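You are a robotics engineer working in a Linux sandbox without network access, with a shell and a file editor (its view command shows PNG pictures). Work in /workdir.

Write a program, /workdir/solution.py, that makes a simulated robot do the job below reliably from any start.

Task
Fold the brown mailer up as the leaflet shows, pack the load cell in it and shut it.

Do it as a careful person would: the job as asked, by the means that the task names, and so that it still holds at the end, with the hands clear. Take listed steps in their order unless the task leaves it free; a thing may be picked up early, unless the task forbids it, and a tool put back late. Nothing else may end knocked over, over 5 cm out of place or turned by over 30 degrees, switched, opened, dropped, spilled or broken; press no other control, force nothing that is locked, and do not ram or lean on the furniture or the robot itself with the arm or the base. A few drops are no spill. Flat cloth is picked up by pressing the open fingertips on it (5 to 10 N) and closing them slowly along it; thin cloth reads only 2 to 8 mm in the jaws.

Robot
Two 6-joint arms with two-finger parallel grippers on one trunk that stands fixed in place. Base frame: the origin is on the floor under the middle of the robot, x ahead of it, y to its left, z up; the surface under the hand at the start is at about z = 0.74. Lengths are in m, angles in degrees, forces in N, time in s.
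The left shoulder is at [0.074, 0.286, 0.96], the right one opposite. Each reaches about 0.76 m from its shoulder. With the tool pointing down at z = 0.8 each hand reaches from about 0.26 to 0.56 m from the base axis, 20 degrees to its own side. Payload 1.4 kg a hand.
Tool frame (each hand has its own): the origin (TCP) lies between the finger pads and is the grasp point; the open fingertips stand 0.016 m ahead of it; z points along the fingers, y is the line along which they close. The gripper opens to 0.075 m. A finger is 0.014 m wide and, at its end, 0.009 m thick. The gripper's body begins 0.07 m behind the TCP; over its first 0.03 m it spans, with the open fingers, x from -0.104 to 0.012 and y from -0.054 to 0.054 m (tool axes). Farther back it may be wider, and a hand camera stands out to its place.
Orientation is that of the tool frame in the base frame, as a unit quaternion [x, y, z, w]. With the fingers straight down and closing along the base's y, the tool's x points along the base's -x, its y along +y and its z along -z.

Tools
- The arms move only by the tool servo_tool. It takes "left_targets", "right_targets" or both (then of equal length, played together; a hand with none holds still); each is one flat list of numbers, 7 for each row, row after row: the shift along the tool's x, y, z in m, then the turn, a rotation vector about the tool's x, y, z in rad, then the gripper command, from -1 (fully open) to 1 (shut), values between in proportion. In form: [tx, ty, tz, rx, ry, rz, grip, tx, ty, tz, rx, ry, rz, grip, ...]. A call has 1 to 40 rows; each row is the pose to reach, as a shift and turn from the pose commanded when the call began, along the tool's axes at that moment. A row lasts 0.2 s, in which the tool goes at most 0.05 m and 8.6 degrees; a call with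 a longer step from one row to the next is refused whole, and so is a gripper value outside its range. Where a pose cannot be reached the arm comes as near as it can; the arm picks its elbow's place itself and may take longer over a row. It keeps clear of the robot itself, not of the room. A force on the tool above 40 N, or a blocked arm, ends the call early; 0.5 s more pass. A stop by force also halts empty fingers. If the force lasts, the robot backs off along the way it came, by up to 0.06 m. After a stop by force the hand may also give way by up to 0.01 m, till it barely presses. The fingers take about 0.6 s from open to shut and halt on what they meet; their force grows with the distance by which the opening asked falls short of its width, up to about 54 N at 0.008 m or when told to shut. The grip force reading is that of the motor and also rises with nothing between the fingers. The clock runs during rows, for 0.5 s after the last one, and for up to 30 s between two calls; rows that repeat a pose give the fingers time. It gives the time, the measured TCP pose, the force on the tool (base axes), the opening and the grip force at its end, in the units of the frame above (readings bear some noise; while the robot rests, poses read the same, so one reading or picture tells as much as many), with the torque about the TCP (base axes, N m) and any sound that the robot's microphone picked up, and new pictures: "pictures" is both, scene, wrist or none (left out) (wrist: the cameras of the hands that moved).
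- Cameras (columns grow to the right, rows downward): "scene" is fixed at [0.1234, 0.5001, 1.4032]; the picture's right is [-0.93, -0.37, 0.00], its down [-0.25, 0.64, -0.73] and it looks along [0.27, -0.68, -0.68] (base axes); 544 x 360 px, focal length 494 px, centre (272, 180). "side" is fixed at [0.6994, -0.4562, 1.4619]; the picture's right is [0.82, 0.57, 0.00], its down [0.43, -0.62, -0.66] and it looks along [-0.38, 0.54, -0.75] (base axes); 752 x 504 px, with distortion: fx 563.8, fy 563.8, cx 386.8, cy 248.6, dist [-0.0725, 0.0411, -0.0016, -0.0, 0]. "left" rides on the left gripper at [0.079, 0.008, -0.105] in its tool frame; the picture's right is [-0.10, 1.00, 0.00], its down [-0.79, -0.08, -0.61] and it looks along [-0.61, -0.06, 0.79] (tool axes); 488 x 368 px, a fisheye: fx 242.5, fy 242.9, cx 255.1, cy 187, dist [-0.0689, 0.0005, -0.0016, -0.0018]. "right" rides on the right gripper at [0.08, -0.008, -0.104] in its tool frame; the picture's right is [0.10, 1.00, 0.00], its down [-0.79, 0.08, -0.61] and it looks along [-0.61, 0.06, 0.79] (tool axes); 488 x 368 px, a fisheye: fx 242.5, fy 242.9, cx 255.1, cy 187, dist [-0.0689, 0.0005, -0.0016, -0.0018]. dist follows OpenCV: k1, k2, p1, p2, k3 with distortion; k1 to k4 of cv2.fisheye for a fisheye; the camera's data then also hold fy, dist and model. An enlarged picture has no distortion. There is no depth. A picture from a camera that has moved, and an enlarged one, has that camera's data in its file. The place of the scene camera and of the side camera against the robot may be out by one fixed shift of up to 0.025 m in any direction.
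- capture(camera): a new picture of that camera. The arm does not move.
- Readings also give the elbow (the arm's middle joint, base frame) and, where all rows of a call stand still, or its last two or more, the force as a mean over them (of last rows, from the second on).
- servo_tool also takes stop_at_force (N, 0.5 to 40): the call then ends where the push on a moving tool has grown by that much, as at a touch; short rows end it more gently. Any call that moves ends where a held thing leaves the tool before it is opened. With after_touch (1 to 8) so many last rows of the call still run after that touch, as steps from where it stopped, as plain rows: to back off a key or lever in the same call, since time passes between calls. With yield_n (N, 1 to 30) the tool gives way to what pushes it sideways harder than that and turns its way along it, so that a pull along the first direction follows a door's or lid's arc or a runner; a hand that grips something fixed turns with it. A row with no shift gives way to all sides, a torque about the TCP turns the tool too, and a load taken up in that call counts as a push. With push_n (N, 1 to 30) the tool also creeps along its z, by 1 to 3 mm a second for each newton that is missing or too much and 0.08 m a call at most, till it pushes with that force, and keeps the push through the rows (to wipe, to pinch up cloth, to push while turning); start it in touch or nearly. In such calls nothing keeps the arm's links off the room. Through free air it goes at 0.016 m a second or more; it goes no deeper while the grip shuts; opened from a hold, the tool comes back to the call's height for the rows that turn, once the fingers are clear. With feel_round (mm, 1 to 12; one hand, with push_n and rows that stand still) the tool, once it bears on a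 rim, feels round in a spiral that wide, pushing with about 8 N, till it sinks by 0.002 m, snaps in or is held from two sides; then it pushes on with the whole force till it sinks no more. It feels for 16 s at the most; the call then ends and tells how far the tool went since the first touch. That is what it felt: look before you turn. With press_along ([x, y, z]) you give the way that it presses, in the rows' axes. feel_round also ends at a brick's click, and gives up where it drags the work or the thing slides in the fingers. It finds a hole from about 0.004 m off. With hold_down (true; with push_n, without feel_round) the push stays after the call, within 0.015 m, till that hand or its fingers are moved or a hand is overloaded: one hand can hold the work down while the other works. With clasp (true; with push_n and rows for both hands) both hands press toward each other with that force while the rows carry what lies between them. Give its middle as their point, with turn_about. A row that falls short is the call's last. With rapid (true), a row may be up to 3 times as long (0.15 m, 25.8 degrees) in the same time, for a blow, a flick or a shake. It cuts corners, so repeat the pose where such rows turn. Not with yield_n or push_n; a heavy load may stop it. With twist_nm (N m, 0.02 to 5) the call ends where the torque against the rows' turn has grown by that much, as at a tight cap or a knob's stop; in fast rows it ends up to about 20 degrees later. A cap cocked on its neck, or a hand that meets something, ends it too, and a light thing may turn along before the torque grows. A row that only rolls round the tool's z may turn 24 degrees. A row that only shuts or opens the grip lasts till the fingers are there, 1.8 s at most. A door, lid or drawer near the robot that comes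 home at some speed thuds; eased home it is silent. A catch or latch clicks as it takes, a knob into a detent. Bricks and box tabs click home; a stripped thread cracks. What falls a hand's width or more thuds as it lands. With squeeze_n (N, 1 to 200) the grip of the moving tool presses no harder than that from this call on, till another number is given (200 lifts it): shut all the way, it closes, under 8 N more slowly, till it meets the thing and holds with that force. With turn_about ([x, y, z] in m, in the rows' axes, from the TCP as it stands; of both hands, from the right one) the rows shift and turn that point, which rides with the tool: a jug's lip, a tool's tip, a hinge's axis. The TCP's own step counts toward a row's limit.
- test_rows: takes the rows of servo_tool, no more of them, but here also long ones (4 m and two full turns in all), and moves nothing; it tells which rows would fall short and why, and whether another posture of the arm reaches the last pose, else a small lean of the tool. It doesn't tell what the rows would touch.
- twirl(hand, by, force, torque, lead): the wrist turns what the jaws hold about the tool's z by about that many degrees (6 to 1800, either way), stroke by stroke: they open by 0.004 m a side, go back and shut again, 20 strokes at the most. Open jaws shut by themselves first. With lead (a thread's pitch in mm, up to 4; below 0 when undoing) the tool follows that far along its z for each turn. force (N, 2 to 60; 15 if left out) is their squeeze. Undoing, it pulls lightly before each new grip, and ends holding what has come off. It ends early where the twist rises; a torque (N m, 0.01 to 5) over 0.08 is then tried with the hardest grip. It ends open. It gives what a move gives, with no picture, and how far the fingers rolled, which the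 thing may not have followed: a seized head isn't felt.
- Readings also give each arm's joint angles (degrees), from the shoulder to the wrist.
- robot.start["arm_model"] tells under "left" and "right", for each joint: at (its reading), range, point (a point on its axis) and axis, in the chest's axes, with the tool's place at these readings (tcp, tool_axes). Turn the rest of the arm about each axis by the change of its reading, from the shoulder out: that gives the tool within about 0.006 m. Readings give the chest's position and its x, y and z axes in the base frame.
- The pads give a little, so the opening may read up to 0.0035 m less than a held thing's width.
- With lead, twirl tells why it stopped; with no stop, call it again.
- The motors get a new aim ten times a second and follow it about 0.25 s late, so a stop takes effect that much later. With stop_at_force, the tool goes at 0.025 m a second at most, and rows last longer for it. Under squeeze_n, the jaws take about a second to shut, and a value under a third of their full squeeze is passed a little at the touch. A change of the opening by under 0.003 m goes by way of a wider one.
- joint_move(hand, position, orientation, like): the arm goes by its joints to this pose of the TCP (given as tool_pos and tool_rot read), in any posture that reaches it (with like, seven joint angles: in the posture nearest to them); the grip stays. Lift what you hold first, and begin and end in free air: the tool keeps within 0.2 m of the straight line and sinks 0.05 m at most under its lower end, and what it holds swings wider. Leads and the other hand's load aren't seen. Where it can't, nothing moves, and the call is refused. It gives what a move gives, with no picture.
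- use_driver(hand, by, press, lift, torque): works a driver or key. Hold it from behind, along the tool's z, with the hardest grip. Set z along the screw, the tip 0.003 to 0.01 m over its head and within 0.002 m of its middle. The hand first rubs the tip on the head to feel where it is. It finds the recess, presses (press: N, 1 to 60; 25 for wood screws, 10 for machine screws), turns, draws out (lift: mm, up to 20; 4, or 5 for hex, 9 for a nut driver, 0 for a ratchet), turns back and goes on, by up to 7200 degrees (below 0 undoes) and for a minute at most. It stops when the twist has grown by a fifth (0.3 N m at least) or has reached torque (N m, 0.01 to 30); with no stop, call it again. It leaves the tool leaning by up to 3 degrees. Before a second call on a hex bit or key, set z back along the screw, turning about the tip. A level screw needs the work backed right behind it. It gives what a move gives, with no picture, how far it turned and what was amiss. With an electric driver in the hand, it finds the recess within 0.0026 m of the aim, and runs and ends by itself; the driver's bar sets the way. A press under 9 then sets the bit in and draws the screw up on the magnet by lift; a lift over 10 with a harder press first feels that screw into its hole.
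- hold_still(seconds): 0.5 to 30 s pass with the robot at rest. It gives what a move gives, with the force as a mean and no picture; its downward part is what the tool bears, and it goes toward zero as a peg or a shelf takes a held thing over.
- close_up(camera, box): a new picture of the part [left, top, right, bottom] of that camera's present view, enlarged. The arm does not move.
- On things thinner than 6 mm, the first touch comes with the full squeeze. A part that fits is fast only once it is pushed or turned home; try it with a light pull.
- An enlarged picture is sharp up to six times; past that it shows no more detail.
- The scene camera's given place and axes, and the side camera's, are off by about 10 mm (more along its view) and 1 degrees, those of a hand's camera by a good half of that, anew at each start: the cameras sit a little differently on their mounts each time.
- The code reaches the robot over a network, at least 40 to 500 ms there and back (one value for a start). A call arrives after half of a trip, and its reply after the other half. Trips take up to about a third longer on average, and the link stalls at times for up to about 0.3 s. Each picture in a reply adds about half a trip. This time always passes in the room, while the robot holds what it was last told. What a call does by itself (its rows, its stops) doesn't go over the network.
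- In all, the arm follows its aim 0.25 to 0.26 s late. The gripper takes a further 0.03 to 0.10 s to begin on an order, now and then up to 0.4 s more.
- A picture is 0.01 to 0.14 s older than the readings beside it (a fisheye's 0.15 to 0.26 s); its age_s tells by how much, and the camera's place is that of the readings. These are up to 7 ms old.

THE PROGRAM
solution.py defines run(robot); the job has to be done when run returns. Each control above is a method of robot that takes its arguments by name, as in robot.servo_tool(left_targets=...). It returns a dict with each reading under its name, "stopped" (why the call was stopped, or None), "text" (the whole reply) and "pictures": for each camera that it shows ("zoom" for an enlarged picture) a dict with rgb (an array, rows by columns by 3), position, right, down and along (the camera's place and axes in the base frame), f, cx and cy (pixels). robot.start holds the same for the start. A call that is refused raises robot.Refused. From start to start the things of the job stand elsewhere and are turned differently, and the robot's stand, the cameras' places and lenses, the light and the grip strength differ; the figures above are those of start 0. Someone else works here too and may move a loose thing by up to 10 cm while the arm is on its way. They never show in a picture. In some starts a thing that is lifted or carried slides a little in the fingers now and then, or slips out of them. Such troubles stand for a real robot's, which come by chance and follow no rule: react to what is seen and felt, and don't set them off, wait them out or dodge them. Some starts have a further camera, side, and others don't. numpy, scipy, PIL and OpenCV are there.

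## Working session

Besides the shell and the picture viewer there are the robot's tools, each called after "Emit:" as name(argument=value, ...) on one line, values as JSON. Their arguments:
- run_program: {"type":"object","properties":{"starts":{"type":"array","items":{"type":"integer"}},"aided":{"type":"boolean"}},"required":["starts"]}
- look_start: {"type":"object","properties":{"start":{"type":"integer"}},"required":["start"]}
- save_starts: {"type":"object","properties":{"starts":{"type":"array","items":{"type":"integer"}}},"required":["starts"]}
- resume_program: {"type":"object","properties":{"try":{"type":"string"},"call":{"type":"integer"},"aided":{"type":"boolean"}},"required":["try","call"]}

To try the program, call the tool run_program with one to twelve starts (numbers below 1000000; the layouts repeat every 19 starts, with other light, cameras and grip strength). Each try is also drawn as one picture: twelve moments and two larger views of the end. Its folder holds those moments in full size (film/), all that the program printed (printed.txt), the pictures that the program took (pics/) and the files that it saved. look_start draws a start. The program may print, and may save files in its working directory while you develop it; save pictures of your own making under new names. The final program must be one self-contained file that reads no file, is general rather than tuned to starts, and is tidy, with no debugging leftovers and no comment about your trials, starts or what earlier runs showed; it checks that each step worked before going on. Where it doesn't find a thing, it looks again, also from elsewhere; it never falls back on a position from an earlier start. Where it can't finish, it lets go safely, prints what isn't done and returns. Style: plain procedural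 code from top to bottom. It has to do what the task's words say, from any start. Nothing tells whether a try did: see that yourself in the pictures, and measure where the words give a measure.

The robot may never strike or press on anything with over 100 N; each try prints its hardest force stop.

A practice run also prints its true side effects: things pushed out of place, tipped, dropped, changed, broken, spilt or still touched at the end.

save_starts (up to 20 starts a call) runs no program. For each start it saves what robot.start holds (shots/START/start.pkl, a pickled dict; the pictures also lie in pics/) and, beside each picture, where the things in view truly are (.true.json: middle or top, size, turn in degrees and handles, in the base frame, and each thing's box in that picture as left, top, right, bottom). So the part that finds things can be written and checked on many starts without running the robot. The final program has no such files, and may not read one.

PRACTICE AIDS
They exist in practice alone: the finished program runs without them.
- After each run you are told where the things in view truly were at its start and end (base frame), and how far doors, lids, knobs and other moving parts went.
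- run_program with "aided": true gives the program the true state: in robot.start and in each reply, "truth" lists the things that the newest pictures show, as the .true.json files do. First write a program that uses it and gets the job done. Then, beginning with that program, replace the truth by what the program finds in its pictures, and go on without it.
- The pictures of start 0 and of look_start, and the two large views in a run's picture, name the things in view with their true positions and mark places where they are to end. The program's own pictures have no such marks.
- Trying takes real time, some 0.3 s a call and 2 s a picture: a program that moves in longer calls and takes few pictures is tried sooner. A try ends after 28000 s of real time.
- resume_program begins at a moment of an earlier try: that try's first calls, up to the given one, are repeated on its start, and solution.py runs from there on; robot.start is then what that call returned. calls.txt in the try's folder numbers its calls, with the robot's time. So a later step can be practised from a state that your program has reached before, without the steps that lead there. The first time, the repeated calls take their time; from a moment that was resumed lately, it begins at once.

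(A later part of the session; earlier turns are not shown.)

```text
start 26: the program ran to its end; ended at 959 s after 574 calls; force stops 0; side effects: cell box is still touched; cell box lid is still touched; cell box right dust is still touched; cell box left side is still touched; cell box left inner is still touched; picture: runs/092_start26/film.png
truly, at the start (base frame, m): brown mailer middle [0.331, 0.088, 0.741], turned -96.0 degrees; load cell middle [0.33, -0.127, 0.758], turned 154.0 degrees; brown mailer inside top [0.335, 0.087, 0.743], turned -96.0 degrees; red cable nut middle [0.385, -0.327, 0.897], turned -90.0 degrees; cable bushing middle [0.385, -0.327, 0.881], turned -90.0 degrees; blue head plate middle [0.385, -0.327, 0.869], turned -90.0 degrees; rubber middle [0.385, -0.327, 0.855], turned -90.0 degrees; neck disc middle [0.385, -0.327, 0.842], turned -90.0 degrees; brown mailer left inner wall middle [0.347, 0.24, 0.741], turned to -0.0 degrees (shut 90.0, open 0.0); brown mailer left wall top middle [0.344, 0.213, 0.741], turned to -0.0 degrees (shut 90.0, open 0.0); rubber middle [0.385, -0.327, 0.83], turned -90.0 degrees; brown mailer left outer wall middle [0.341, 0.185, 0.741], turned to -0.0 degrees (shut 90.0, open 0.0); scrap tray middle [0.425, -0.472, 0.752], turned -90.0 degrees; neck disc middle [0.385, -0.327, 0.817], turned -90.0 degrees; rubber middle [0.385, -0.327, 0.805], turned -90.0 degrees; brown mailer left back ear middle [0.407, 0.169, 0.741], turned to 0.0 degrees (shut 90.0, open 0.0)
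truly, at the end (base frame, m): brown mailer middle [0.435, 0.171, 0.742], turned -86.0 degrees; load cell middle [0.543, -0.09, 0.758], turned -144.0 degrees; brown mailer inside top [0.439, 0.172, 0.743], turned -86.0 degrees; brown mailer right lid wing middle [0.481, 0.095, 0.833], turned to 2.3 degrees (shut 90.0, open 0.0); brown mailer left outer wall middle [0.43, 0.244, 0.766], turned to 90.5 degrees (shut 90.0, open 0.0); brown mailer left inner wall middle [0.431, 0.238, 0.769], turned to 113.9 degrees (shut 90.0, open 0.0); brown mailer left front ear middle [0.389, 0.239, 0.771], turned to 90.1 degrees (shut 90.0, open 0.0); brown mailer left wall top middle [0.43, 0.241, 0.792], turned to 66.0 degrees (shut 90.0, open 0.0); brown mailer left back ear middle [0.456, 0.243, 0.764], turned to 90.0 degrees (shut 90.0, open 0.0); brown mailer lid middle [0.476, 0.174, 0.833], turned to 3.2 degrees (shut 90.0, open 0.0); brown mailer right back ear middle [0.465, 0.102, 0.764], turned to 84.8 degrees (shut 90.0, open 0.0); brown mailer front wall middle [0.377, 0.168, 0.761], turned to 55.1 degrees (shut 90.0, open 0.0); brown mailer tuck flap middle [0.473, 0.174, 0.896], turned to -0.1 degrees (shut 90.0, open 0.0); brown mailer right wall top middle [0.442, 0.057, 0.774], turned to 0.8 degrees (shut 90.0, open 0.0); brown mailer back wall middle [0.479, 0.174, 0.766], turned to 89.9 degrees (shut 90.0, open 0.0); brown mailer right outer wall middle [0.44, 0.079, 0.757], turned to 38.6 degrees (shut 90.0, open 0.0)
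truly, parts that move: brown mailer left inner wall turns from 90 (shut) to 0 (open) degrees: -0 at the start, -0 to 122.1 on the way, 113.9 at the end; brown mailer left wall top turns from 90 (shut) to 0 (open) degrees: -0 at the start, -0 to 74 on the way, 66 at the end; brown mailer left outer wall turns from 90 (shut) to 0 (open) degrees: -0 at the start, -0 to 90.6 on the way, 90.5 at the end; brown mailer left back ear turns from 90 (shut) to 0 (open) degrees: 0 at the start, -1.9 to 153.5 on the way, 90 at the end; brown mailer left front ear turns from 90 (shut) to 0 (open) degrees: -0 at the start, -0 to 137.3 on the way, 90.1 at the end; brown mailer back wall turns from 90 (shut) to 0 (open) degrees: -0 at the start, -0 to 135.9 on the way, 89.9 at the end; brown mailer lid turns from 90 (shut) to 0 (open) degrees: -0 at the start, -0.9 to 9.5 on the way, 3.2 at the end; brown mailer left lid wing turns from 90 (shut) to 0 (open) degrees: 0 at the start, -1.2 to 0 on the way, -0.8 at the end

start 49: the program ran to its end; ended at 1047 s after 576 calls; force stops 0; side effects: cell box lid is still touched; cell box right dust is still touched; cell box left side is still touched; cell box left inner is still touched; picture: runs/092_start49/film.png
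truly, at the start (base frame, m): brown mailer middle [0.316, 0.095, 0.741], turned 161.0 degrees; load cell middle [0.406, -0.132, 0.758], turned 93.0 degrees; brown mailer inside top [0.315, 0.091, 0.743], turned 161.0 degrees; brown mailer left lid wing middle [0.347, -0.059, 0.741], turned to 0.0 degrees (shut 90.0, open 0.0); brown mailer tuck flap middle [0.251, -0.093, 0.741], turned to -0.0 degrees (shut 90.0, open 0.0); brown mailer lid middle [0.272, -0.033, 0.741], turned to -0.0 degrees (shut 90.0, open 0.0); brown mailer front wall middle [0.338, 0.159, 0.741], turned to 0.0 degrees (shut 90.0, open 0.0); brown mailer right front ear middle [0.254, 0.187, 0.741], turned to -0.0 degrees (shut 90.0, open 0.0); brown mailer left back ear middle [0.378, 0.003, 0.741], turned to 0.0 degrees (shut 90.0, open 0.0); brown mailer back wall middle [0.294, 0.03, 0.741], turned to -0.0 degrees (shut 90.0, open 0.0); brown mailer left front ear middle [0.421, 0.129, 0.741], turned to -0.0 degrees (shut 90.0, open 0.0); brown mailer right lid wing middle [0.197, -0.008, 0.741], turned to 0.0 degrees (shut 90.0, open 0.0); brown mailer right outer wall middle [0.223, 0.127, 0.741], turned to -0.0 degrees (shut 90.0, open 0.0); brown mailer right wall top middle [0.197, 0.136, 0.741], turned to -0.0 degrees (shut 90.0, open 0.0); brown mailer left outer wall middle [0.409, 0.063, 0.741], turned to -0.0 degrees (shut 90.0, open 0.0); brown mailer right back ear middle [0.21, 0.06, 0.741], turned to 0.0 degrees (shut 90.0, open 0.0)
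truly, at the end (base frame, m): brown mailer middle [0.408, 0.07, 0.741], turned -91.0 degrees; load cell middle [0.5, -0.183, 0.758], turned 83.0 degrees; brown mailer inside top [0.412, 0.07, 0.743], turned -91.0 degrees; brown mailer left outer wall middle [0.409, 0.143, 0.766], turned to 90.4 degrees (shut 90.0, open 0.0); brown mailer left inner wall middle [0.409, 0.137, 0.77], turned to 119.1 degrees (shut 90.0, open 0.0); brown mailer right lid wing middle [0.452, -0.01, 0.833], turned to -0.6 degrees (shut 90.0, open 0.0); brown mailer left wall top middle [0.409, 0.14, 0.792], turned to 60.4 degrees (shut 90.0, open 0.0); brown mailer left front ear middle [0.366, 0.141, 0.771], turned to 89.9 degrees (shut 90.0, open 0.0); brown mailer left back ear middle [0.435, 0.14, 0.765], turned to 89.8 degrees (shut 90.0, open 0.0); brown mailer lid middle [0.453, 0.07, 0.833], turned to 4.6 degrees (shut 90.0, open 0.0); brown mailer right back ear middle [0.434, -0.002, 0.765], turned to 83.3 degrees (shut 90.0, open 0.0); brown mailer tuck flap middle [0.451, 0.07, 0.896], turned to -0.9 degrees (shut 90.0, open 0.0); brown mailer front wall middle [0.35, 0.071, 0.761], turned to 54.0 degrees (shut 90.0, open 0.0); brown mailer left lid wing middle [0.454, 0.149, 0.833], turned to 0.3 degrees (shut 90.0, open 0.0); brown mailer back wall middle [0.453, 0.07, 0.766], turned to 87.3 degrees (shut 90.0, open 0.0); brown mailer right wall top middle [0.406, -0.044, 0.774], turned to 1.7 degrees (shut 90.0, open 0.0)
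truly, parts that move: brown mailer left lid wing turns from 90 (shut) to 0 (open) degrees: 0 at the start, 0 to 0.6 on the way, 0.3 at the end; brown mailer tuck flap turns from 90 (shut) to 0 (open) degrees: -0 at the start, -1.5 to 2.4 on the way, -0.9 at the end; brown mailer lid turns from 90 (shut) to 0 (open) degrees: -0 at the start, -4.3 to 10.3 on the way, 4.6 at the end; brown mailer front wall turns from 90 (shut) to 0 (open) degrees: 0 at the start, 0 to 97.6 on the way, 54 at the end; brown mailer right front ear turns from 90 (shut) to 0 (open) degrees: -0 at the start, -0 to 138.6 on the way, 74.8 at the end; brown mailer left back ear turns from 90 (shut) to 0 (open) degrees: 0 at the start, -2.4 to 155 on the way, 89.8 at the end; brown mailer back wall turns from 90 (shut) to 0 (open) degrees: -0 at the start, -0 to 136.3 on the way, 87.3 at the end; brown mailer left front ear turns from 90 (shut) to 0 (open) degrees: -0 at the start, -0 to 137.8 on the way, 89.9 at the end

start 68: the program ran to its end; ended at 994 s after 574 calls; force stops 0; side effects: cell box lid is still touched; cell box right dust is still touched; cell box left side is still touched; cell box left inner is still touched; picture: runs/092_start68/film.png
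truly, at the start (base frame, m): brown mailer middle [0.316, 0.095, 0.741], turned 161.0 degrees; load cell middle [0.406, -0.132, 0.758], turned 93.0 degrees; brown mailer inside top [0.315, 0.091, 0.743], turned 161.0 degrees; red cable nut middle [0.385, -0.427, 0.897], turned -90.0 degrees; cable bushing middle [0.385, -0.427, 0.881], turned -90.0 degrees; blue head plate middle [0.385, -0.427, 0.869], turned -90.0 degrees; rubber middle [0.385, -0.427, 0.855], turned -90.0 degrees; neck disc middle [0.385, -0.427, 0.842], turned -90.0 degrees; rubber middle [0.385, -0.427, 0.83], turned -90.0 degrees; neck disc middle [0.385, -0.427, 0.817], turned -90.0 degrees; rubber middle [0.385, -0.427, 0.805], turned -90.0 degrees; brown mailer front wall middle [0.338, 0.159, 0.741], turned to 0.0 degrees (shut 90.0, open 0.0); neck disc middle [0.385, -0.427, 0.792], turned -90.0 degrees; brown mailer right front ear middle [0.254, 0.187, 0.741], turned to -0.0 degrees (shut 90.0, open 0.0); rubber middle [0.385, -0.427, 0.78], turned -90.0 degrees; brown mailer left front ear middle [0.421, 0.129, 0.741], turned to -0.0 degrees (shut 90.0, open 0.0)
truly, at the end (base frame, m): brown mailer middle [0.423, 0.07, 0.741], turned -87.0 degrees; load cell middle [0.496, -0.183, 0.758], turned 83.0 degrees; brown mailer inside top [0.427, 0.07, 0.743], turned -87.0 degrees; brown mailer left outer wall middle [0.42, 0.143, 0.766], turned to 90.5 degrees (shut 90.0, open 0.0); brown mailer left inner wall middle [0.42, 0.137, 0.77], turned to 120.1 degrees (shut 90.0, open 0.0); brown mailer right lid wing middle [0.469, -0.007, 0.833], turned to -0.3 degrees (shut 90.0, open 0.0); brown mailer left front ear middle [0.378, 0.138, 0.771], turned to 89.9 degrees (shut 90.0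, open 0.0); brown mailer left wall top middle [0.42, 0.14, 0.792], turned to 59.3 degrees (shut 90.0, open 0.0); brown mailer left back ear middle [0.445, 0.141, 0.765], turned to 89.8 degrees (shut 90.0, open 0.0); brown mailer lid middle [0.465, 0.072, 0.833], turned to 3.7 degrees (shut 90.0, open 0.0); brown mailer right back ear middle [0.452, -0.001, 0.765], turned to 84.1 degrees (shut 90.0, open 0.0); brown mailer front wall middle [0.365, 0.067, 0.761], turned to 54.0 degrees (shut 90.0, open 0.0); brown mailer tuck flap middle [0.462, 0.072, 0.896], turned to -1.0 degrees (shut 90.0, open 0.0); brown mailer left lid wing middle [0.461, 0.151, 0.833], turned to 0.1 degrees (shut 90.0, open 0.0); brown mailer right wall top middle [0.428, -0.044, 0.775], turned to 0.8 degrees (shut 90.0, open 0.0); brown mailer back wall middle [0.467, 0.072, 0.766], turned to 89.7 degrees (shut 90.0, open 0.0)
truly, parts that move: brown mailer front wall turns from 90 (shut) to 0 (open) degrees: 0 at the start, 0 to 103.3 on the way, 54 at the end; brown mailer right front ear turns from 90 (shut) to 0 (open) degrees: -0 at the start, -0 to 138.2 on the way, 74.6 at the end; brown mailer left front ear turns from 90 (shut) to 0 (open) degrees: -0 at the start, -0 to 139.3 on the way, 89.9 at the end; brown mailer back wall turns from 90 (shut) to 0 (open) degrees: -0 at the start, -0.1 to 136.2 on the way, 89.7 at the end; brown mailer right outer wall turns from 90 (shut) to 0 (open) degrees: -0 at the start, -0 to 90.5 on the way, 39.6 at the end; brown mailer right back ear turns from 90 (shut) to 0 (open) degrees: 0 at the start, -2.3 to 155.6 on the way, 84.1 at the end; brown mailer left outer wall turns from 90 (shut) to 0 (open) degrees: -0 at the start, -0 to 90.6 on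 the way, 90.5 at the end; brown mailer right wall top turns from 90 (shut) to 0 (open) degrees: -0 at the start, -0 to 10.8 on the way, 0.8 at the end

start 69: the program ran to its end; ended at 1092 s after 561 calls; force stops 0; side effects: cell box lid is still touched; cell box right dust is still touched; cell box left side is still touched; cell box left inner is still touched; picture: runs/092_start69/film.png
truly, at the start (base frame, m): brown mailer middle [0.39, 0.06, 0.741], turned -1.0 degrees; load cell middle [0.379, -0.176, 0.758], turned -19.0 degrees; brown mailer inside top [0.39, 0.064, 0.743], turned -1.0 degrees; cracked rubber middle [0.515, -0.287, 0.748], turned -90.0 degrees; red cable nut middle [0.485, -0.427, 0.897], turned -90.0 degrees; cable bushing middle [0.485, -0.427, 0.881], turned -90.0 degrees; blue head plate middle [0.485, -0.427, 0.869], turned -90.0 degrees; brown mailer front wall middle [0.389, -0.008, 0.741], turned to 0.0 degrees (shut 90.0, open 0.0); rubber middle [0.485, -0.427, 0.855], turned -90.0 degrees; brown mailer left back ear middle [0.303, 0.128, 0.741], turned to 0.0 degrees (shut 90.0, open 0.0); brown mailer left lid wing middle [0.313, 0.197, 0.741], turned to 0.0 degrees (shut 90.0, open 0.0); neck disc middle [0.485, -0.427, 0.842], turned -90.0 degrees; brown mailer left front ear middle [0.301, -0.006, 0.741], turned to -0.0 degrees (shut 90.0, open 0.0); rubber middle [0.485, -0.427, 0.83], turned -90.0 degrees; neck disc middle [0.485, -0.427, 0.817], turned -90.0 degrees; brown mailer right front ear middle [0.478, -0.008, 0.741], turned to -0.0 degrees (shut 90.0, open 0.0)
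truly, at the end (base frame, m): brown mailer middle [0.445, 0.068, 0.741], turned -90.0 degrees; load cell middle [0.584, -0.184, 0.758], turned 53.0 degrees; brown mailer inside top [0.449, 0.068, 0.743], turned -90.0 degrees; brown mailer left outer wall middle [0.445, 0.142, 0.766], turned to 90.4 degrees (shut 90.0, open 0.0); brown mailer left inner wall middle [0.445, 0.135, 0.769], turned to 112.8 degrees (shut 90.0, open 0.0); brown mailer right lid wing middle [0.485, -0.011, 0.833], turned to 0.1 degrees (shut 90.0, open 0.0); brown mailer left front ear middle [0.403, 0.139, 0.771], turned to 89.9 degrees (shut 90.0, open 0.0); brown mailer left wall top middle [0.445, 0.138, 0.792], turned to 67.1 degrees (shut 90.0, open 0.0); brown mailer left back ear middle [0.47, 0.138, 0.764], turned to 89.7 degrees (shut 90.0, open 0.0); brown mailer lid middle [0.485, 0.068, 0.833], turned to 2.7 degrees (shut 90.0, open 0.0); brown mailer right back ear middle [0.47, -0.003, 0.764], turned to 85.6 degrees (shut 90.0, open 0.0); brown mailer front wall middle [0.387, 0.069, 0.761], turned to 55.2 degrees (shut 90.0, open 0.0); brown mailer tuck flap middle [0.481, 0.068, 0.896], turned to -0.7 degrees (shut 90.0, open 0.0); brown mailer right wall top middle [0.445, -0.045, 0.775], turned to 2.7 degrees (shut 90.0, open 0.0); brown mailer back wall middle [0.488, 0.068, 0.766], turned to 91.3 degrees (shut 90.0, open 0.0); brown mailer left lid wing middle [0.485, 0.148, 0.833], turned to -1.1 degrees (shut 90.0, open 0.0)
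truly, parts that move: brown mailer front wall turns from 90 (shut) to 0 (open) degrees: 0 at the start, 0 to 104.8 on the way, 55.2 at the end; brown mailer left back ear turns from 90 (shut) to 0 (open) degrees: 0 at the start, -1.6 to 154.2 on the way, 89.7 at the end; brown mailer left lid wing turns from 90 (shut) to 0 (open) degrees: 0 at the start, -1.1 to 0.2 on the way, -1.1 at the end; brown mailer left front ear turns from 90 (shut) to 0 (open) degrees: -0 at the start, -0 to 136.6 on the way, 89.9 at the end; brown mailer right front ear turns from 90 (shut) to 0 (open) degrees: -0 at the start, -0.1 to 136.9 on the way, 74.5 at the end; brown mailer tuck flap turns from 90 (shut) to 0 (open) degrees: -0 at the start, -1.5 to 2.3 on the way, -0.7 at the end; brown mailer lid turns from 90 (shut) to 0 (open) degrees: -0 at the start, -1 to 9.9 on the way, 2.7 at the end; brown mailer back wall turns from 90 (shut) to 0 (open) degrees: -0 at the start, -0 to 135.6 on the way, 91.3 at the end

start 70: the program ran to its end; ended at 920 s after 489 calls; force stops 1, the hardest at 40 N; side effects: none; picture: runs/092_start70/film.png
truly, at the start (base frame, m): brown mailer middle [0.402, 0.144, 0.741], turned 158.0 degrees; load cell middle [0.577, -0.107, 0.758], turned 45.0 degrees; brown mailer inside top [0.4, 0.141, 0.743], turned 158.0 degrees; brown mailer right front ear middle [0.345, 0.24, 0.741], turned to -0.0 degrees (shut 90.0, open 0.0); brown mailer front wall middle [0.428, 0.208, 0.741], turned to 0.0 degrees (shut 90.0, open 0.0); brown mailer right outer wall middle [0.311, 0.181, 0.741], turned to -0.0 degrees (shut 90.0, open 0.0); brown mailer right wall top middle [0.285, 0.192, 0.741], turned to -0.0 degrees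 (shut 90.0, open 0.0); red cable nut middle [0.485, -0.327, 0.897], turned -90.0 degrees; brown mailer right inner wall middle [0.26, 0.202, 0.741], turned to -0.0 degrees (shut 90.0, open 0.0); cable bushing middle [0.485, -0.327, 0.881], turned -90.0 degrees; blue head plate middle [0.485, -0.327, 0.869], turned -90.0 degrees; rubber middle [0.485, -0.327, 0.855], turned -90.0 degrees; brown mailer right back ear middle [0.295, 0.116, 0.741], turned to 0.0 degrees (shut 90.0, open 0.0); neck disc middle [0.485, -0.327, 0.842], turned -90.0 degrees; brown mailer left front ear middle [0.509, 0.173, 0.741], turned to -0.0 degrees (shut 90.0, open 0.0); rubber middle [0.485, -0.327, 0.83], turned -90.0 degrees
truly, at the end (base frame, m): brown mailer middle [0.445, 0.156, 0.741], turned -89.0 degrees; load cell middle [0.435, 0.166, 0.761], turned 80.0 degrees; brown mailer inside top [0.449, 0.156, 0.743], turned -89.0 degrees; red cable nut middle [0.485, -0.327, 0.897], turned -90.0 degrees; cable bushing middle [0.485, -0.327, 0.881], turned -90.0 degrees; blue head plate middle [0.485, -0.327, 0.869], turned -90.0 degrees; rubber middle [0.485, -0.327, 0.855], turned -90.0 degrees; neck disc middle [0.485, -0.327, 0.842], turned -90.0 degrees; rubber middle [0.485, -0.327, 0.83], turned -90.0 degrees; neck disc middle [0.485, -0.327, 0.817], turned -90.0 degrees; rubber middle [0.485, -0.327, 0.805], turned -90.0 degrees; brown mailer left wall top middle [0.443, 0.226, 0.791], turned to 77.6 degrees (shut 90.0, open 0.0); neck disc middle [0.485, -0.327, 0.792], turned -90.0 degrees; brown mailer left front ear middle [0.417, 0.226, 0.765], turned to 89.3 degrees (shut 90.0, open 0.0); rubber middle [0.485, -0.327, 0.78], turned -90.0 degrees; brown mailer left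 outer wall middle [0.443, 0.23, 0.766], turned to 89.6 degrees (shut 90.0, open 0.0)
truly, parts that move: brown mailer right front ear turns from 90 (shut) to 0 (open) degrees: -0 at the start, -0 to 137.5 on the way, 89.3 at the end; brown mailer front wall turns from 90 (shut) to 0 (open) degrees: 0 at the start, 0 to 110.5 on the way, 88.9 at the end; brown mailer right outer wall turns from 90 (shut) to 0 (open) degrees: -0 at the start, -0 to 90.5 on the way, 89.5 at the end; brown mailer right wall top turns from 90 (shut) to 0 (open) degrees: -0 at the start, -0 to 98.5 on the way, 78.7 at the end; brown mailer right inner wall turns from 90 (shut) to 0 (open) degrees: -0 at the start, -0 to 111 on the way, 100.3 at the end; brown mailer right back ear turns from 90 (shut) to 0 (open) degrees: 0 at the start, -2.3 to 156.9 on the way, 89.3 at the end; brown mailer left front ear turns from 90 (shut) to 0 (open) degrees: -0 at the start, -0 to 137.1 on the way, 89.3 at the end; brown mailer back wall turns from 90 (shut) to 0 (open) degrees: -0 at the start, -0 to 136.2 on the way, 91.5 at the end

start 72: the program ran to its end; ended at 1139 s after 535 calls; force stops 0; side effects: none; picture: runs/092_start72/film.png
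truly, at the start (base frame, m): brown mailer middle [0.331, 0.099, 0.741], turned -65.0 degrees; load cell middle [0.564, 0.011, 0.758], turned -112.0 degrees; brown mailer inside top [0.335, 0.101, 0.743], turned -65.0 degrees; brown mailer right front ear middle [0.307, -0.009, 0.741], turned to -0.0 degrees (shut 90.0, open 0.0); brown mailer right inner wall middle [0.395, -0.04, 0.741], turned to -0.0 degrees (shut 90.0, open 0.0); brown mailer right wall top middle [0.384, -0.015, 0.741], turned to -0.0 degrees (shut 90.0, open 0.0); brown mailer right outer wall middle [0.372, 0.01, 0.741], turned to -0.0 degrees (shut 90.0, open 0.0); red cable nut middle [0.435, -0.327, 0.897], turned -90.0 degrees; cracked rubber middle [0.465, -0.187, 0.748], turned -90.0 degrees; cable bushing middle [0.435, -0.327, 0.881], turned -90.0 degrees; brown mailer front wall middle [0.269, 0.071, 0.741], turned to 0.0 degrees (shut 90.0, open 0.0); blue head plate middle [0.435, -0.327, 0.869], turned -90.0 degrees; brown mailer right back ear middle [0.429, 0.047, 0.741], turned to 0.0 degrees (shut 90.0, open 0.0); brown mailer left back ear middle [0.355, 0.208, 0.741], turned to 0.0 degrees (shut 90.0, open 0.0); brown mailer left wall top middle [0.278, 0.214, 0.741], turned to -0.0 degrees (shut 90.0, open 0.0); brown mailer left inner wall middle [0.267, 0.238, 0.741], turned to -0.0 degrees (shut 90.0, open 0.0)
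truly, at the end (base frame, m): brown mailer middle [0.431, 0.152, 0.741], turned -93.0 degrees; load cell middle [0.439, 0.157, 0.761], turned -121.0 degrees; brown mailer inside top [0.435, 0.152, 0.743], turned -93.0 degrees; red cable nut middle [0.435, -0.327, 0.897], turned -90.0 degrees; cable bushing middle [0.435, -0.327, 0.881], turned -90.0 degrees; blue head plate middle [0.435, -0.327, 0.869], turned -90.0 degrees; rubber middle [0.435, -0.327, 0.855], turned -90.0 degrees; neck disc middle [0.435, -0.327, 0.842], turned -90.0 degrees; rubber middle [0.435, -0.327, 0.83], turned -90.0 degrees; neck disc middle [0.435, -0.327, 0.817], turned -90.0 degrees; rubber middle [0.435, -0.327, 0.805], turned -90.0 degrees; neck disc middle [0.435, -0.327, 0.792], turned -90.0 degrees; rubber middle [0.435, -0.327, 0.78], turned -90.0 degrees; brown mailer left wall top middle [0.435, 0.222, 0.791], turned to 76.6 degrees (shut 90.0, open 0.0); brown mailer left front ear middle [0.409, 0.223, 0.765], turned to 89.3 degrees (shut 90.0, open 0.0); brown mailer left outer wall middle [0.435, 0.225, 0.766], turned to 89.6 degrees (shut 90.0, open 0.0)
truly, parts that move: brown mailer right front ear turns from 90 (shut) to 0 (open) degrees: -0 at the start, -0 to 138.6 on the way, 89.3 at the end; brown mailer right inner wall turns from 90 (shut) to 0 (open) degrees: -0 at the start, -0.1 to 108.4 on the way, 100.7 at the end; brown mailer right wall top turns from 90 (shut) to 0 (open) degrees: -0 at the start, -0.1 to 90.1 on the way, 78.3 at the end; brown mailer right outer wall turns from 90 (shut) to 0 (open) degrees: -0 at the start, -0 to 90.5 on the way, 89.5 at the end; brown mailer front wall turns from 90 (shut) to 0 (open) degrees: 0 at the start, 0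 to 102 on the way, 88.9 at the end; brown mailer right back ear turns from 90 (shut) to 0 (open) degrees: 0 at the start, -2 to 156.3 on the way, 89.3 at the end; brown mailer left back ear turns from 90 (shut) to 0 (open) degrees: 0 at the start, -2 to 157.6 on the way, 89.4 at the end; brown mailer left wall top turns from 90 (shut) to 0 (open) degrees: -0 at the start, -0.1 to 79.8 on the way, 76.6 at the end

start 73: the program ran to its end; ended at 874 s after 574 calls; force stops 0; side effects: cell box lid is still touched; cell box right dust is still touched; cell box left side is still touched; cell box left inner is still touched; picture: runs/092_start73/film.png
truly, at the start (base frame, m): brown mailer middle [0.356, 0.103, 0.741], turned -56.0 degrees; load cell middle [0.463, -0.094, 0.758], turned 109.0 degrees; brown mailer inside top [0.359, 0.105, 0.743], turned -56.0 degrees; red cable nut middle [0.435, -0.377, 0.897], turned -90.0 degrees; cable bushing middle [0.435, -0.377, 0.881], turned -90.0 degrees; blue head plate middle [0.435, -0.377, 0.869], turned -90.0 degrees; rubber middle [0.435, -0.377, 0.855], turned -90.0 degrees; neck disc middle [0.435, -0.377, 0.842], turned -90.0 degrees; rubber middle [0.435, -0.377, 0.83], turned -90.0 degrees; neck disc middle [0.435, -0.377, 0.817], turned -90.0 degrees; rubber middle [0.435, -0.377, 0.805], turned -90.0 degrees; neck disc middle [0.435, -0.377, 0.792], turned -90.0 degrees; rubber middle [0.435, -0.377, 0.78], turned -90.0 degrees; brown mailer left outer wall middle [0.302, 0.184, 0.741], turned to -0.0 degrees (shut 90.0, open 0.0); brown mailer left front ear middle [0.251, 0.139, 0.741], turned to -0.0 degrees (shut 90.0, open 0.0); brown mailer left wall top middle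 [0.286, 0.207, 0.741], turned to -0.0 degrees (shut 90.0, open 0.0)
truly, at the end (base frame, m): brown mailer middle [0.442, 0.114, 0.742], turned -88.0 degrees; load cell middle [0.515, -0.134, 0.758], turned 101.0 degrees; brown mailer inside top [0.446, 0.114, 0.744], turned -88.0 degrees; brown mailer left inner wall middle [0.439, 0.18, 0.77], turned to 111.9 degrees (shut 90.0, open 0.0); brown mailer left outer wall middle [0.438, 0.186, 0.768], turned to 90.5 degrees (shut 90.0, open 0.0); brown mailer left wall top middle [0.439, 0.183, 0.793], turned to 68.1 degrees (shut 90.0, open 0.0); brown mailer right lid wing middle [0.491, 0.036, 0.833], turned to 2.0 degrees (shut 90.0, open 0.0); brown mailer left back ear middle [0.466, 0.184, 0.767], turned to 90.0 degrees (shut 90.0, open 0.0); brown mailer left front ear middle [0.397, 0.181, 0.772], turned to 90.1 degrees (shut 90.0, open 0.0); brown mailer lid middle [0.488, 0.115, 0.833], turned to 6.6 degrees (shut 90.0, open 0.0); brown mailer right back ear middle [0.472, 0.043, 0.766], turned to 85.5 degrees (shut 90.0, open 0.0); brown mailer left lid wing middle [0.485, 0.194, 0.834], turned to -1.0 degrees (shut 90.0, open 0.0); brown mailer tuck flap middle [0.487, 0.114, 0.896], turned to -1.4 degrees (shut 90.0, open 0.0); brown mailer back wall middle [0.488, 0.115, 0.767], turned to 85.4 degrees (shut 90.0, open 0.0); brown mailer front wall middle [0.384, 0.111, 0.762], turned to 55.2 degrees (shut 90.0, open 0.0); brown mailer right wall top middle [0.447, 0.0, 0.775], turned to 0.9 degrees (shut 90.0, open 0.0)
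truly, parts that move: brown mailer left outer wall turns from 90 (shut) to 0 (open) degrees: -0 at the start, -0 to 90.8 on the way, 90.5 at the end; brown mailer left front ear turns from 90 (shut) to 0 (open) degrees: -0 at the start, -0 to 136.9 on the way, 90.1 at the end; brown mailer left wall top turns from 90 (shut) to 0 (open) degrees: -0 at the start, -0 to 74.3 on the way, 68.1 at the end; brown mailer left inner wall turns from 90 (shut) to 0 (open) degrees: -0 at the start, -0 to 123.9 on the way, 111.9 at the end; brown mailer left back ear turns from 90 (shut) to 0 (open) degrees: 0 at the start, -1.4 to 155.5 on the way, 90 at the end; brown mailer back wall turns from 90 (shut) to 0 (open) degrees: -0 at the start, -0.1 to 135.4 on the way, 85.4 at the end; brown mailer lid turns from 90 (shut) to 0 (open) degrees: -0 at the start, -0.7 to 14.5 on the way, 6.6 at the end; brown mailer left lid wing turns from 90 (shut) to 0 (open) degrees: 0 at the start, -1.4 to 0.2 on the way, -1 at the end

start 74: the program ran to its end; ended at 860 s after 479 calls; force stops 0; side effects: none; picture: runs/092_start74/film.png
truly, at the start (base frame, m): brown mailer middle [0.492, 0.187, 0.741], turned 132.0 degrees; load cell middle [0.59, -0.086, 0.758], turned -166.0 degrees; brown mailer inside top [0.489, 0.184, 0.743], turned 132.0 degrees; red cable nut middle [0.485, -0.277, 0.897], turned -90.0 degrees; cable bushing middle [0.485, -0.277, 0.881], turned -90.0 degrees; blue head plate middle [0.485, -0.277, 0.869], turned -90.0 degrees; rubber middle [0.485, -0.277, 0.855], turned -90.0 degrees; neck disc middle [0.485, -0.277, 0.842], turned -90.0 degrees; rubber middle [0.485, -0.277, 0.83], turned -90.0 degrees; neck disc middle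 [0.485, -0.277, 0.817], turned -90.0 degrees; rubber middle [0.485, -0.277, 0.805], turned -90.0 degrees; scrap tray middle [0.525, -0.422, 0.752], turned -90.0 degrees; neck disc middle [0.485, -0.277, 0.792], turned -90.0 degrees; brown mailer right back ear middle [0.383, 0.209, 0.741], turned to 0.0 degrees (shut 90.0, open 0.0); rubber middle [0.485, -0.277, 0.78], turned -90.0 degrees; brown mailer right lid wing middle [0.338, 0.156, 0.741], turned to 0.0 degrees (shut 90.0, open 0.0)
truly, at the end (base frame, m): brown mailer middle [0.416, 0.192, 0.741], turned -96.0 degrees; brown mailer inside top [0.42, 0.191, 0.743], turned -96.0 degrees; red cable nut middle [0.485, -0.277, 0.897], turned -90.0 degrees; cable bushing middle [0.485, -0.277, 0.881], turned -90.0 degrees; blue head plate middle [0.485, -0.277, 0.869], turned -90.0 degrees; rubber middle [0.485, -0.277, 0.855], turned -90.0 degrees; brown mailer left wall top middle [0.423, 0.262, 0.791], turned to 79.5 degrees (shut 90.0, open 0.0); neck disc middle [0.485, -0.277, 0.842], turned -90.0 degrees; brown mailer left front ear middle [0.397, 0.264, 0.765], turned to 89.3 degrees (shut 90.0, open 0.0); rubber middle [0.485, -0.277, 0.83], turned -90.0 degrees; brown mailer left outer wall middle [0.423, 0.265, 0.766], turned to 89.5 degrees (shut 90.0, open 0.0); neck disc middle [0.485, -0.277, 0.817], turned -90.0 degrees; brown mailer left lid wing middle [0.423, 0.251, 0.771], turned to 98.4 degrees (shut 90.0, open 0.0); brown mailer left inner wall middle [0.423, 0.258, 0.768], turned to 99.5 degrees (shut 90.0, open 0.0); rubber middle [0.485, -0.277, 0.805], turned -90.0 degrees; brown mailer front wall middle [0.371, 0.196, 0.766], turned to 88.9 degrees (shut 90.0, open 0.0)
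truly, parts that move: brown mailer right back ear turns from 90 (shut) to 0 (open) degrees: 0 at the start, -1.6 to 161 on the way, 89.3 at the end; brown mailer right lid wing turns from 90 (shut) to 0 (open) degrees: 0 at the start, -0.9 to 172 on the way, 103.4 at the end; brown mailer right inner wall turns from 90 (shut) to 0 (open) degrees: -0 at the start, -0.1 to 110 on the way, 99.1 at the end; brown mailer right wall top turns from 90 (shut) to 0 (open) degrees: -0 at the start, -0.1 to 98.3 on the way, 79.9 at the end; brown mailer right outer wall turns from 90 (shut) to 0 (open) degrees: -0 at the start, -0 to 90.5 on the way, 89.5 at the end; brown mailer back wall turns from 90 (shut) to 0 (open) degrees: -0 at the start, -0 to 135.6 on the way, 91.5 at the end; brown mailer front wall turns from 90 (shut) to 0 (open) degrees: 0 at the start, 0 to 115 on the way, 88.9 at the end; brown mailer right front ear turns from 90 (shut) to 0 (open) degrees: -0 at the start, -0 to 136.4 on the way, 89.3 at the end

start 75: the program ran to its end; ended at 977 s after 561 calls; force stops 0; side effects: cell box is still touched; cell box lid is still touched; cell box right dust is still touched; cell box left side is still touched; cell box left inner is still touched; picture: runs/092_start75/film.png
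truly, at the start (base frame, m): brown mailer middle [0.419, 0.125, 0.741], turned -120.0 degrees; load cell middle [0.665, -0.033, 0.758], turned 155.0 degrees; brown mailer inside top [0.423, 0.123, 0.743], turned -120.0 degrees; brown mailer left front ear middle [0.406, 0.236, 0.741], turned to -0.0 degrees (shut 90.0, open 0.0); brown mailer front wall middle [0.361, 0.16, 0.741], turned to 0.0 degrees (shut 90.0, open 0.0); brown mailer right front ear middle [0.317, 0.083, 0.741], turned to -0.0 degrees (shut 90.0, open 0.0); brown mailer left outer wall middle [0.469, 0.21, 0.741], turned to -0.0 degrees (shut 90.0, open 0.0); red cable nut middle [0.535, -0.327, 0.897], turned -90.0 degrees; brown mailer left wall top middle [0.483, 0.234, 0.741], turned to -0.0 degrees (shut 90.0, open 0.0); cable bushing middle [0.535, -0.327, 0.881], turned -90.0 degrees; blue head plate middle [0.535, -0.327, 0.869], turned -90.0 degrees; brown mailer left inner wall middle [0.497, 0.257, 0.741], turned to -0.0 degrees (shut 90.0, open 0.0); rubber middle [0.535, -0.327, 0.855], turned -90.0 degrees; neck disc middle [0.535, -0.327, 0.842], turned -90.0 degrees; rubber middle [0.535, -0.327, 0.83], turned -90.0 degrees; brown mailer right outer wall middle [0.37, 0.041, 0.741], turned to -0.0 degrees (shut 90.0, open 0.0)
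truly, at the end (base frame, m): brown mailer middle [0.429, 0.159, 0.741], turned -84.0 degrees; load cell middle [0.607, -0.092, 0.758], turned 123.0 degrees; brown mailer inside top [0.433, 0.159, 0.743], turned -84.0 degrees; brown mailer right lid wing middle [0.478, 0.084, 0.833], turned to 2.5 degrees (shut 90.0, open 0.0); brown mailer left outer wall middle [0.422, 0.232, 0.766], turned to 90.5 degrees (shut 90.0, open 0.0); brown mailer left inner wall middle [0.422, 0.225, 0.77], turned to 115.0 degrees (shut 90.0, open 0.0); brown mailer left front ear middle [0.38, 0.224, 0.771], turned to 90.1 degrees (shut 90.0, open 0.0); brown mailer left wall top middle [0.422, 0.228, 0.792], turned to 64.7 degrees (shut 90.0, open 0.0); brown mailer left back ear middle [0.447, 0.231, 0.764], turned to 90.0 degrees (shut 90.0, open 0.0); brown mailer lid middle [0.471, 0.163, 0.833], turned to 2.6 degrees (shut 90.0, open 0.0); brown mailer right back ear middle [0.462, 0.091, 0.764], turned to 86.1 degrees (shut 90.0, open 0.0); brown mailer front wall middle [0.372, 0.153, 0.761], turned to 55.0 degrees (shut 90.0, open 0.0); brown mailer tuck flap middle [0.467, 0.163, 0.896], turned to -0.1 degrees (shut 90.0, open 0.0); brown mailer right wall top middle [0.441, 0.046, 0.775], turned to 9.2 degrees (shut 90.0, open 0.0); brown mailer right inner wall middle [0.443, 0.028, 0.795], turned to 0.9 degrees (shut 90.0, open 0.0); brown mailer back wall middle [0.473, 0.163, 0.766], turned to 90.3 degrees (shut 90.0, open 0.0)
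truly, parts that move: brown mailer left front ear turns from 90 (shut) to 0 (open) degrees: -0 at the start, -0 to 137.2 on the way, 90.1 at the end; brown mailer front wall turns from 90 (shut) to 0 (open) degrees: 0 at the start, 0 to 97.2 on the way, 55 at the end; brown mailer right front ear turns from 90 (shut) to 0 (open) degrees: -0 at the start, -0 to 137.3 on the way, 73.9 at the end; brown mailer left outer wall turns from 90 (shut) to 0 (open) degrees: -0 at the start, -0.1 to 90.6 on the way, 90.5 at the end; brown mailer left wall top turns from 90 (shut) to 0 (open) degrees: -0 at the start, -0 to 74.7 on the way, 64.7 at the end; brown mailer left inner wall turns from 90 (shut) to 0 (open) degrees: -0 at the start, -0 to 125.4 on the way, 115 at the end; brown mailer right outer wall turns from 90 (shut) to 0 (open) degrees: -0 at the start, -0 to 90.4 on the way, 38.7 at the end; brown mailer back wall turns from 90 (shut) to 0 (open) degrees: -0 at the start, -0 to 135.1 on the way, 90.3 at the end
```

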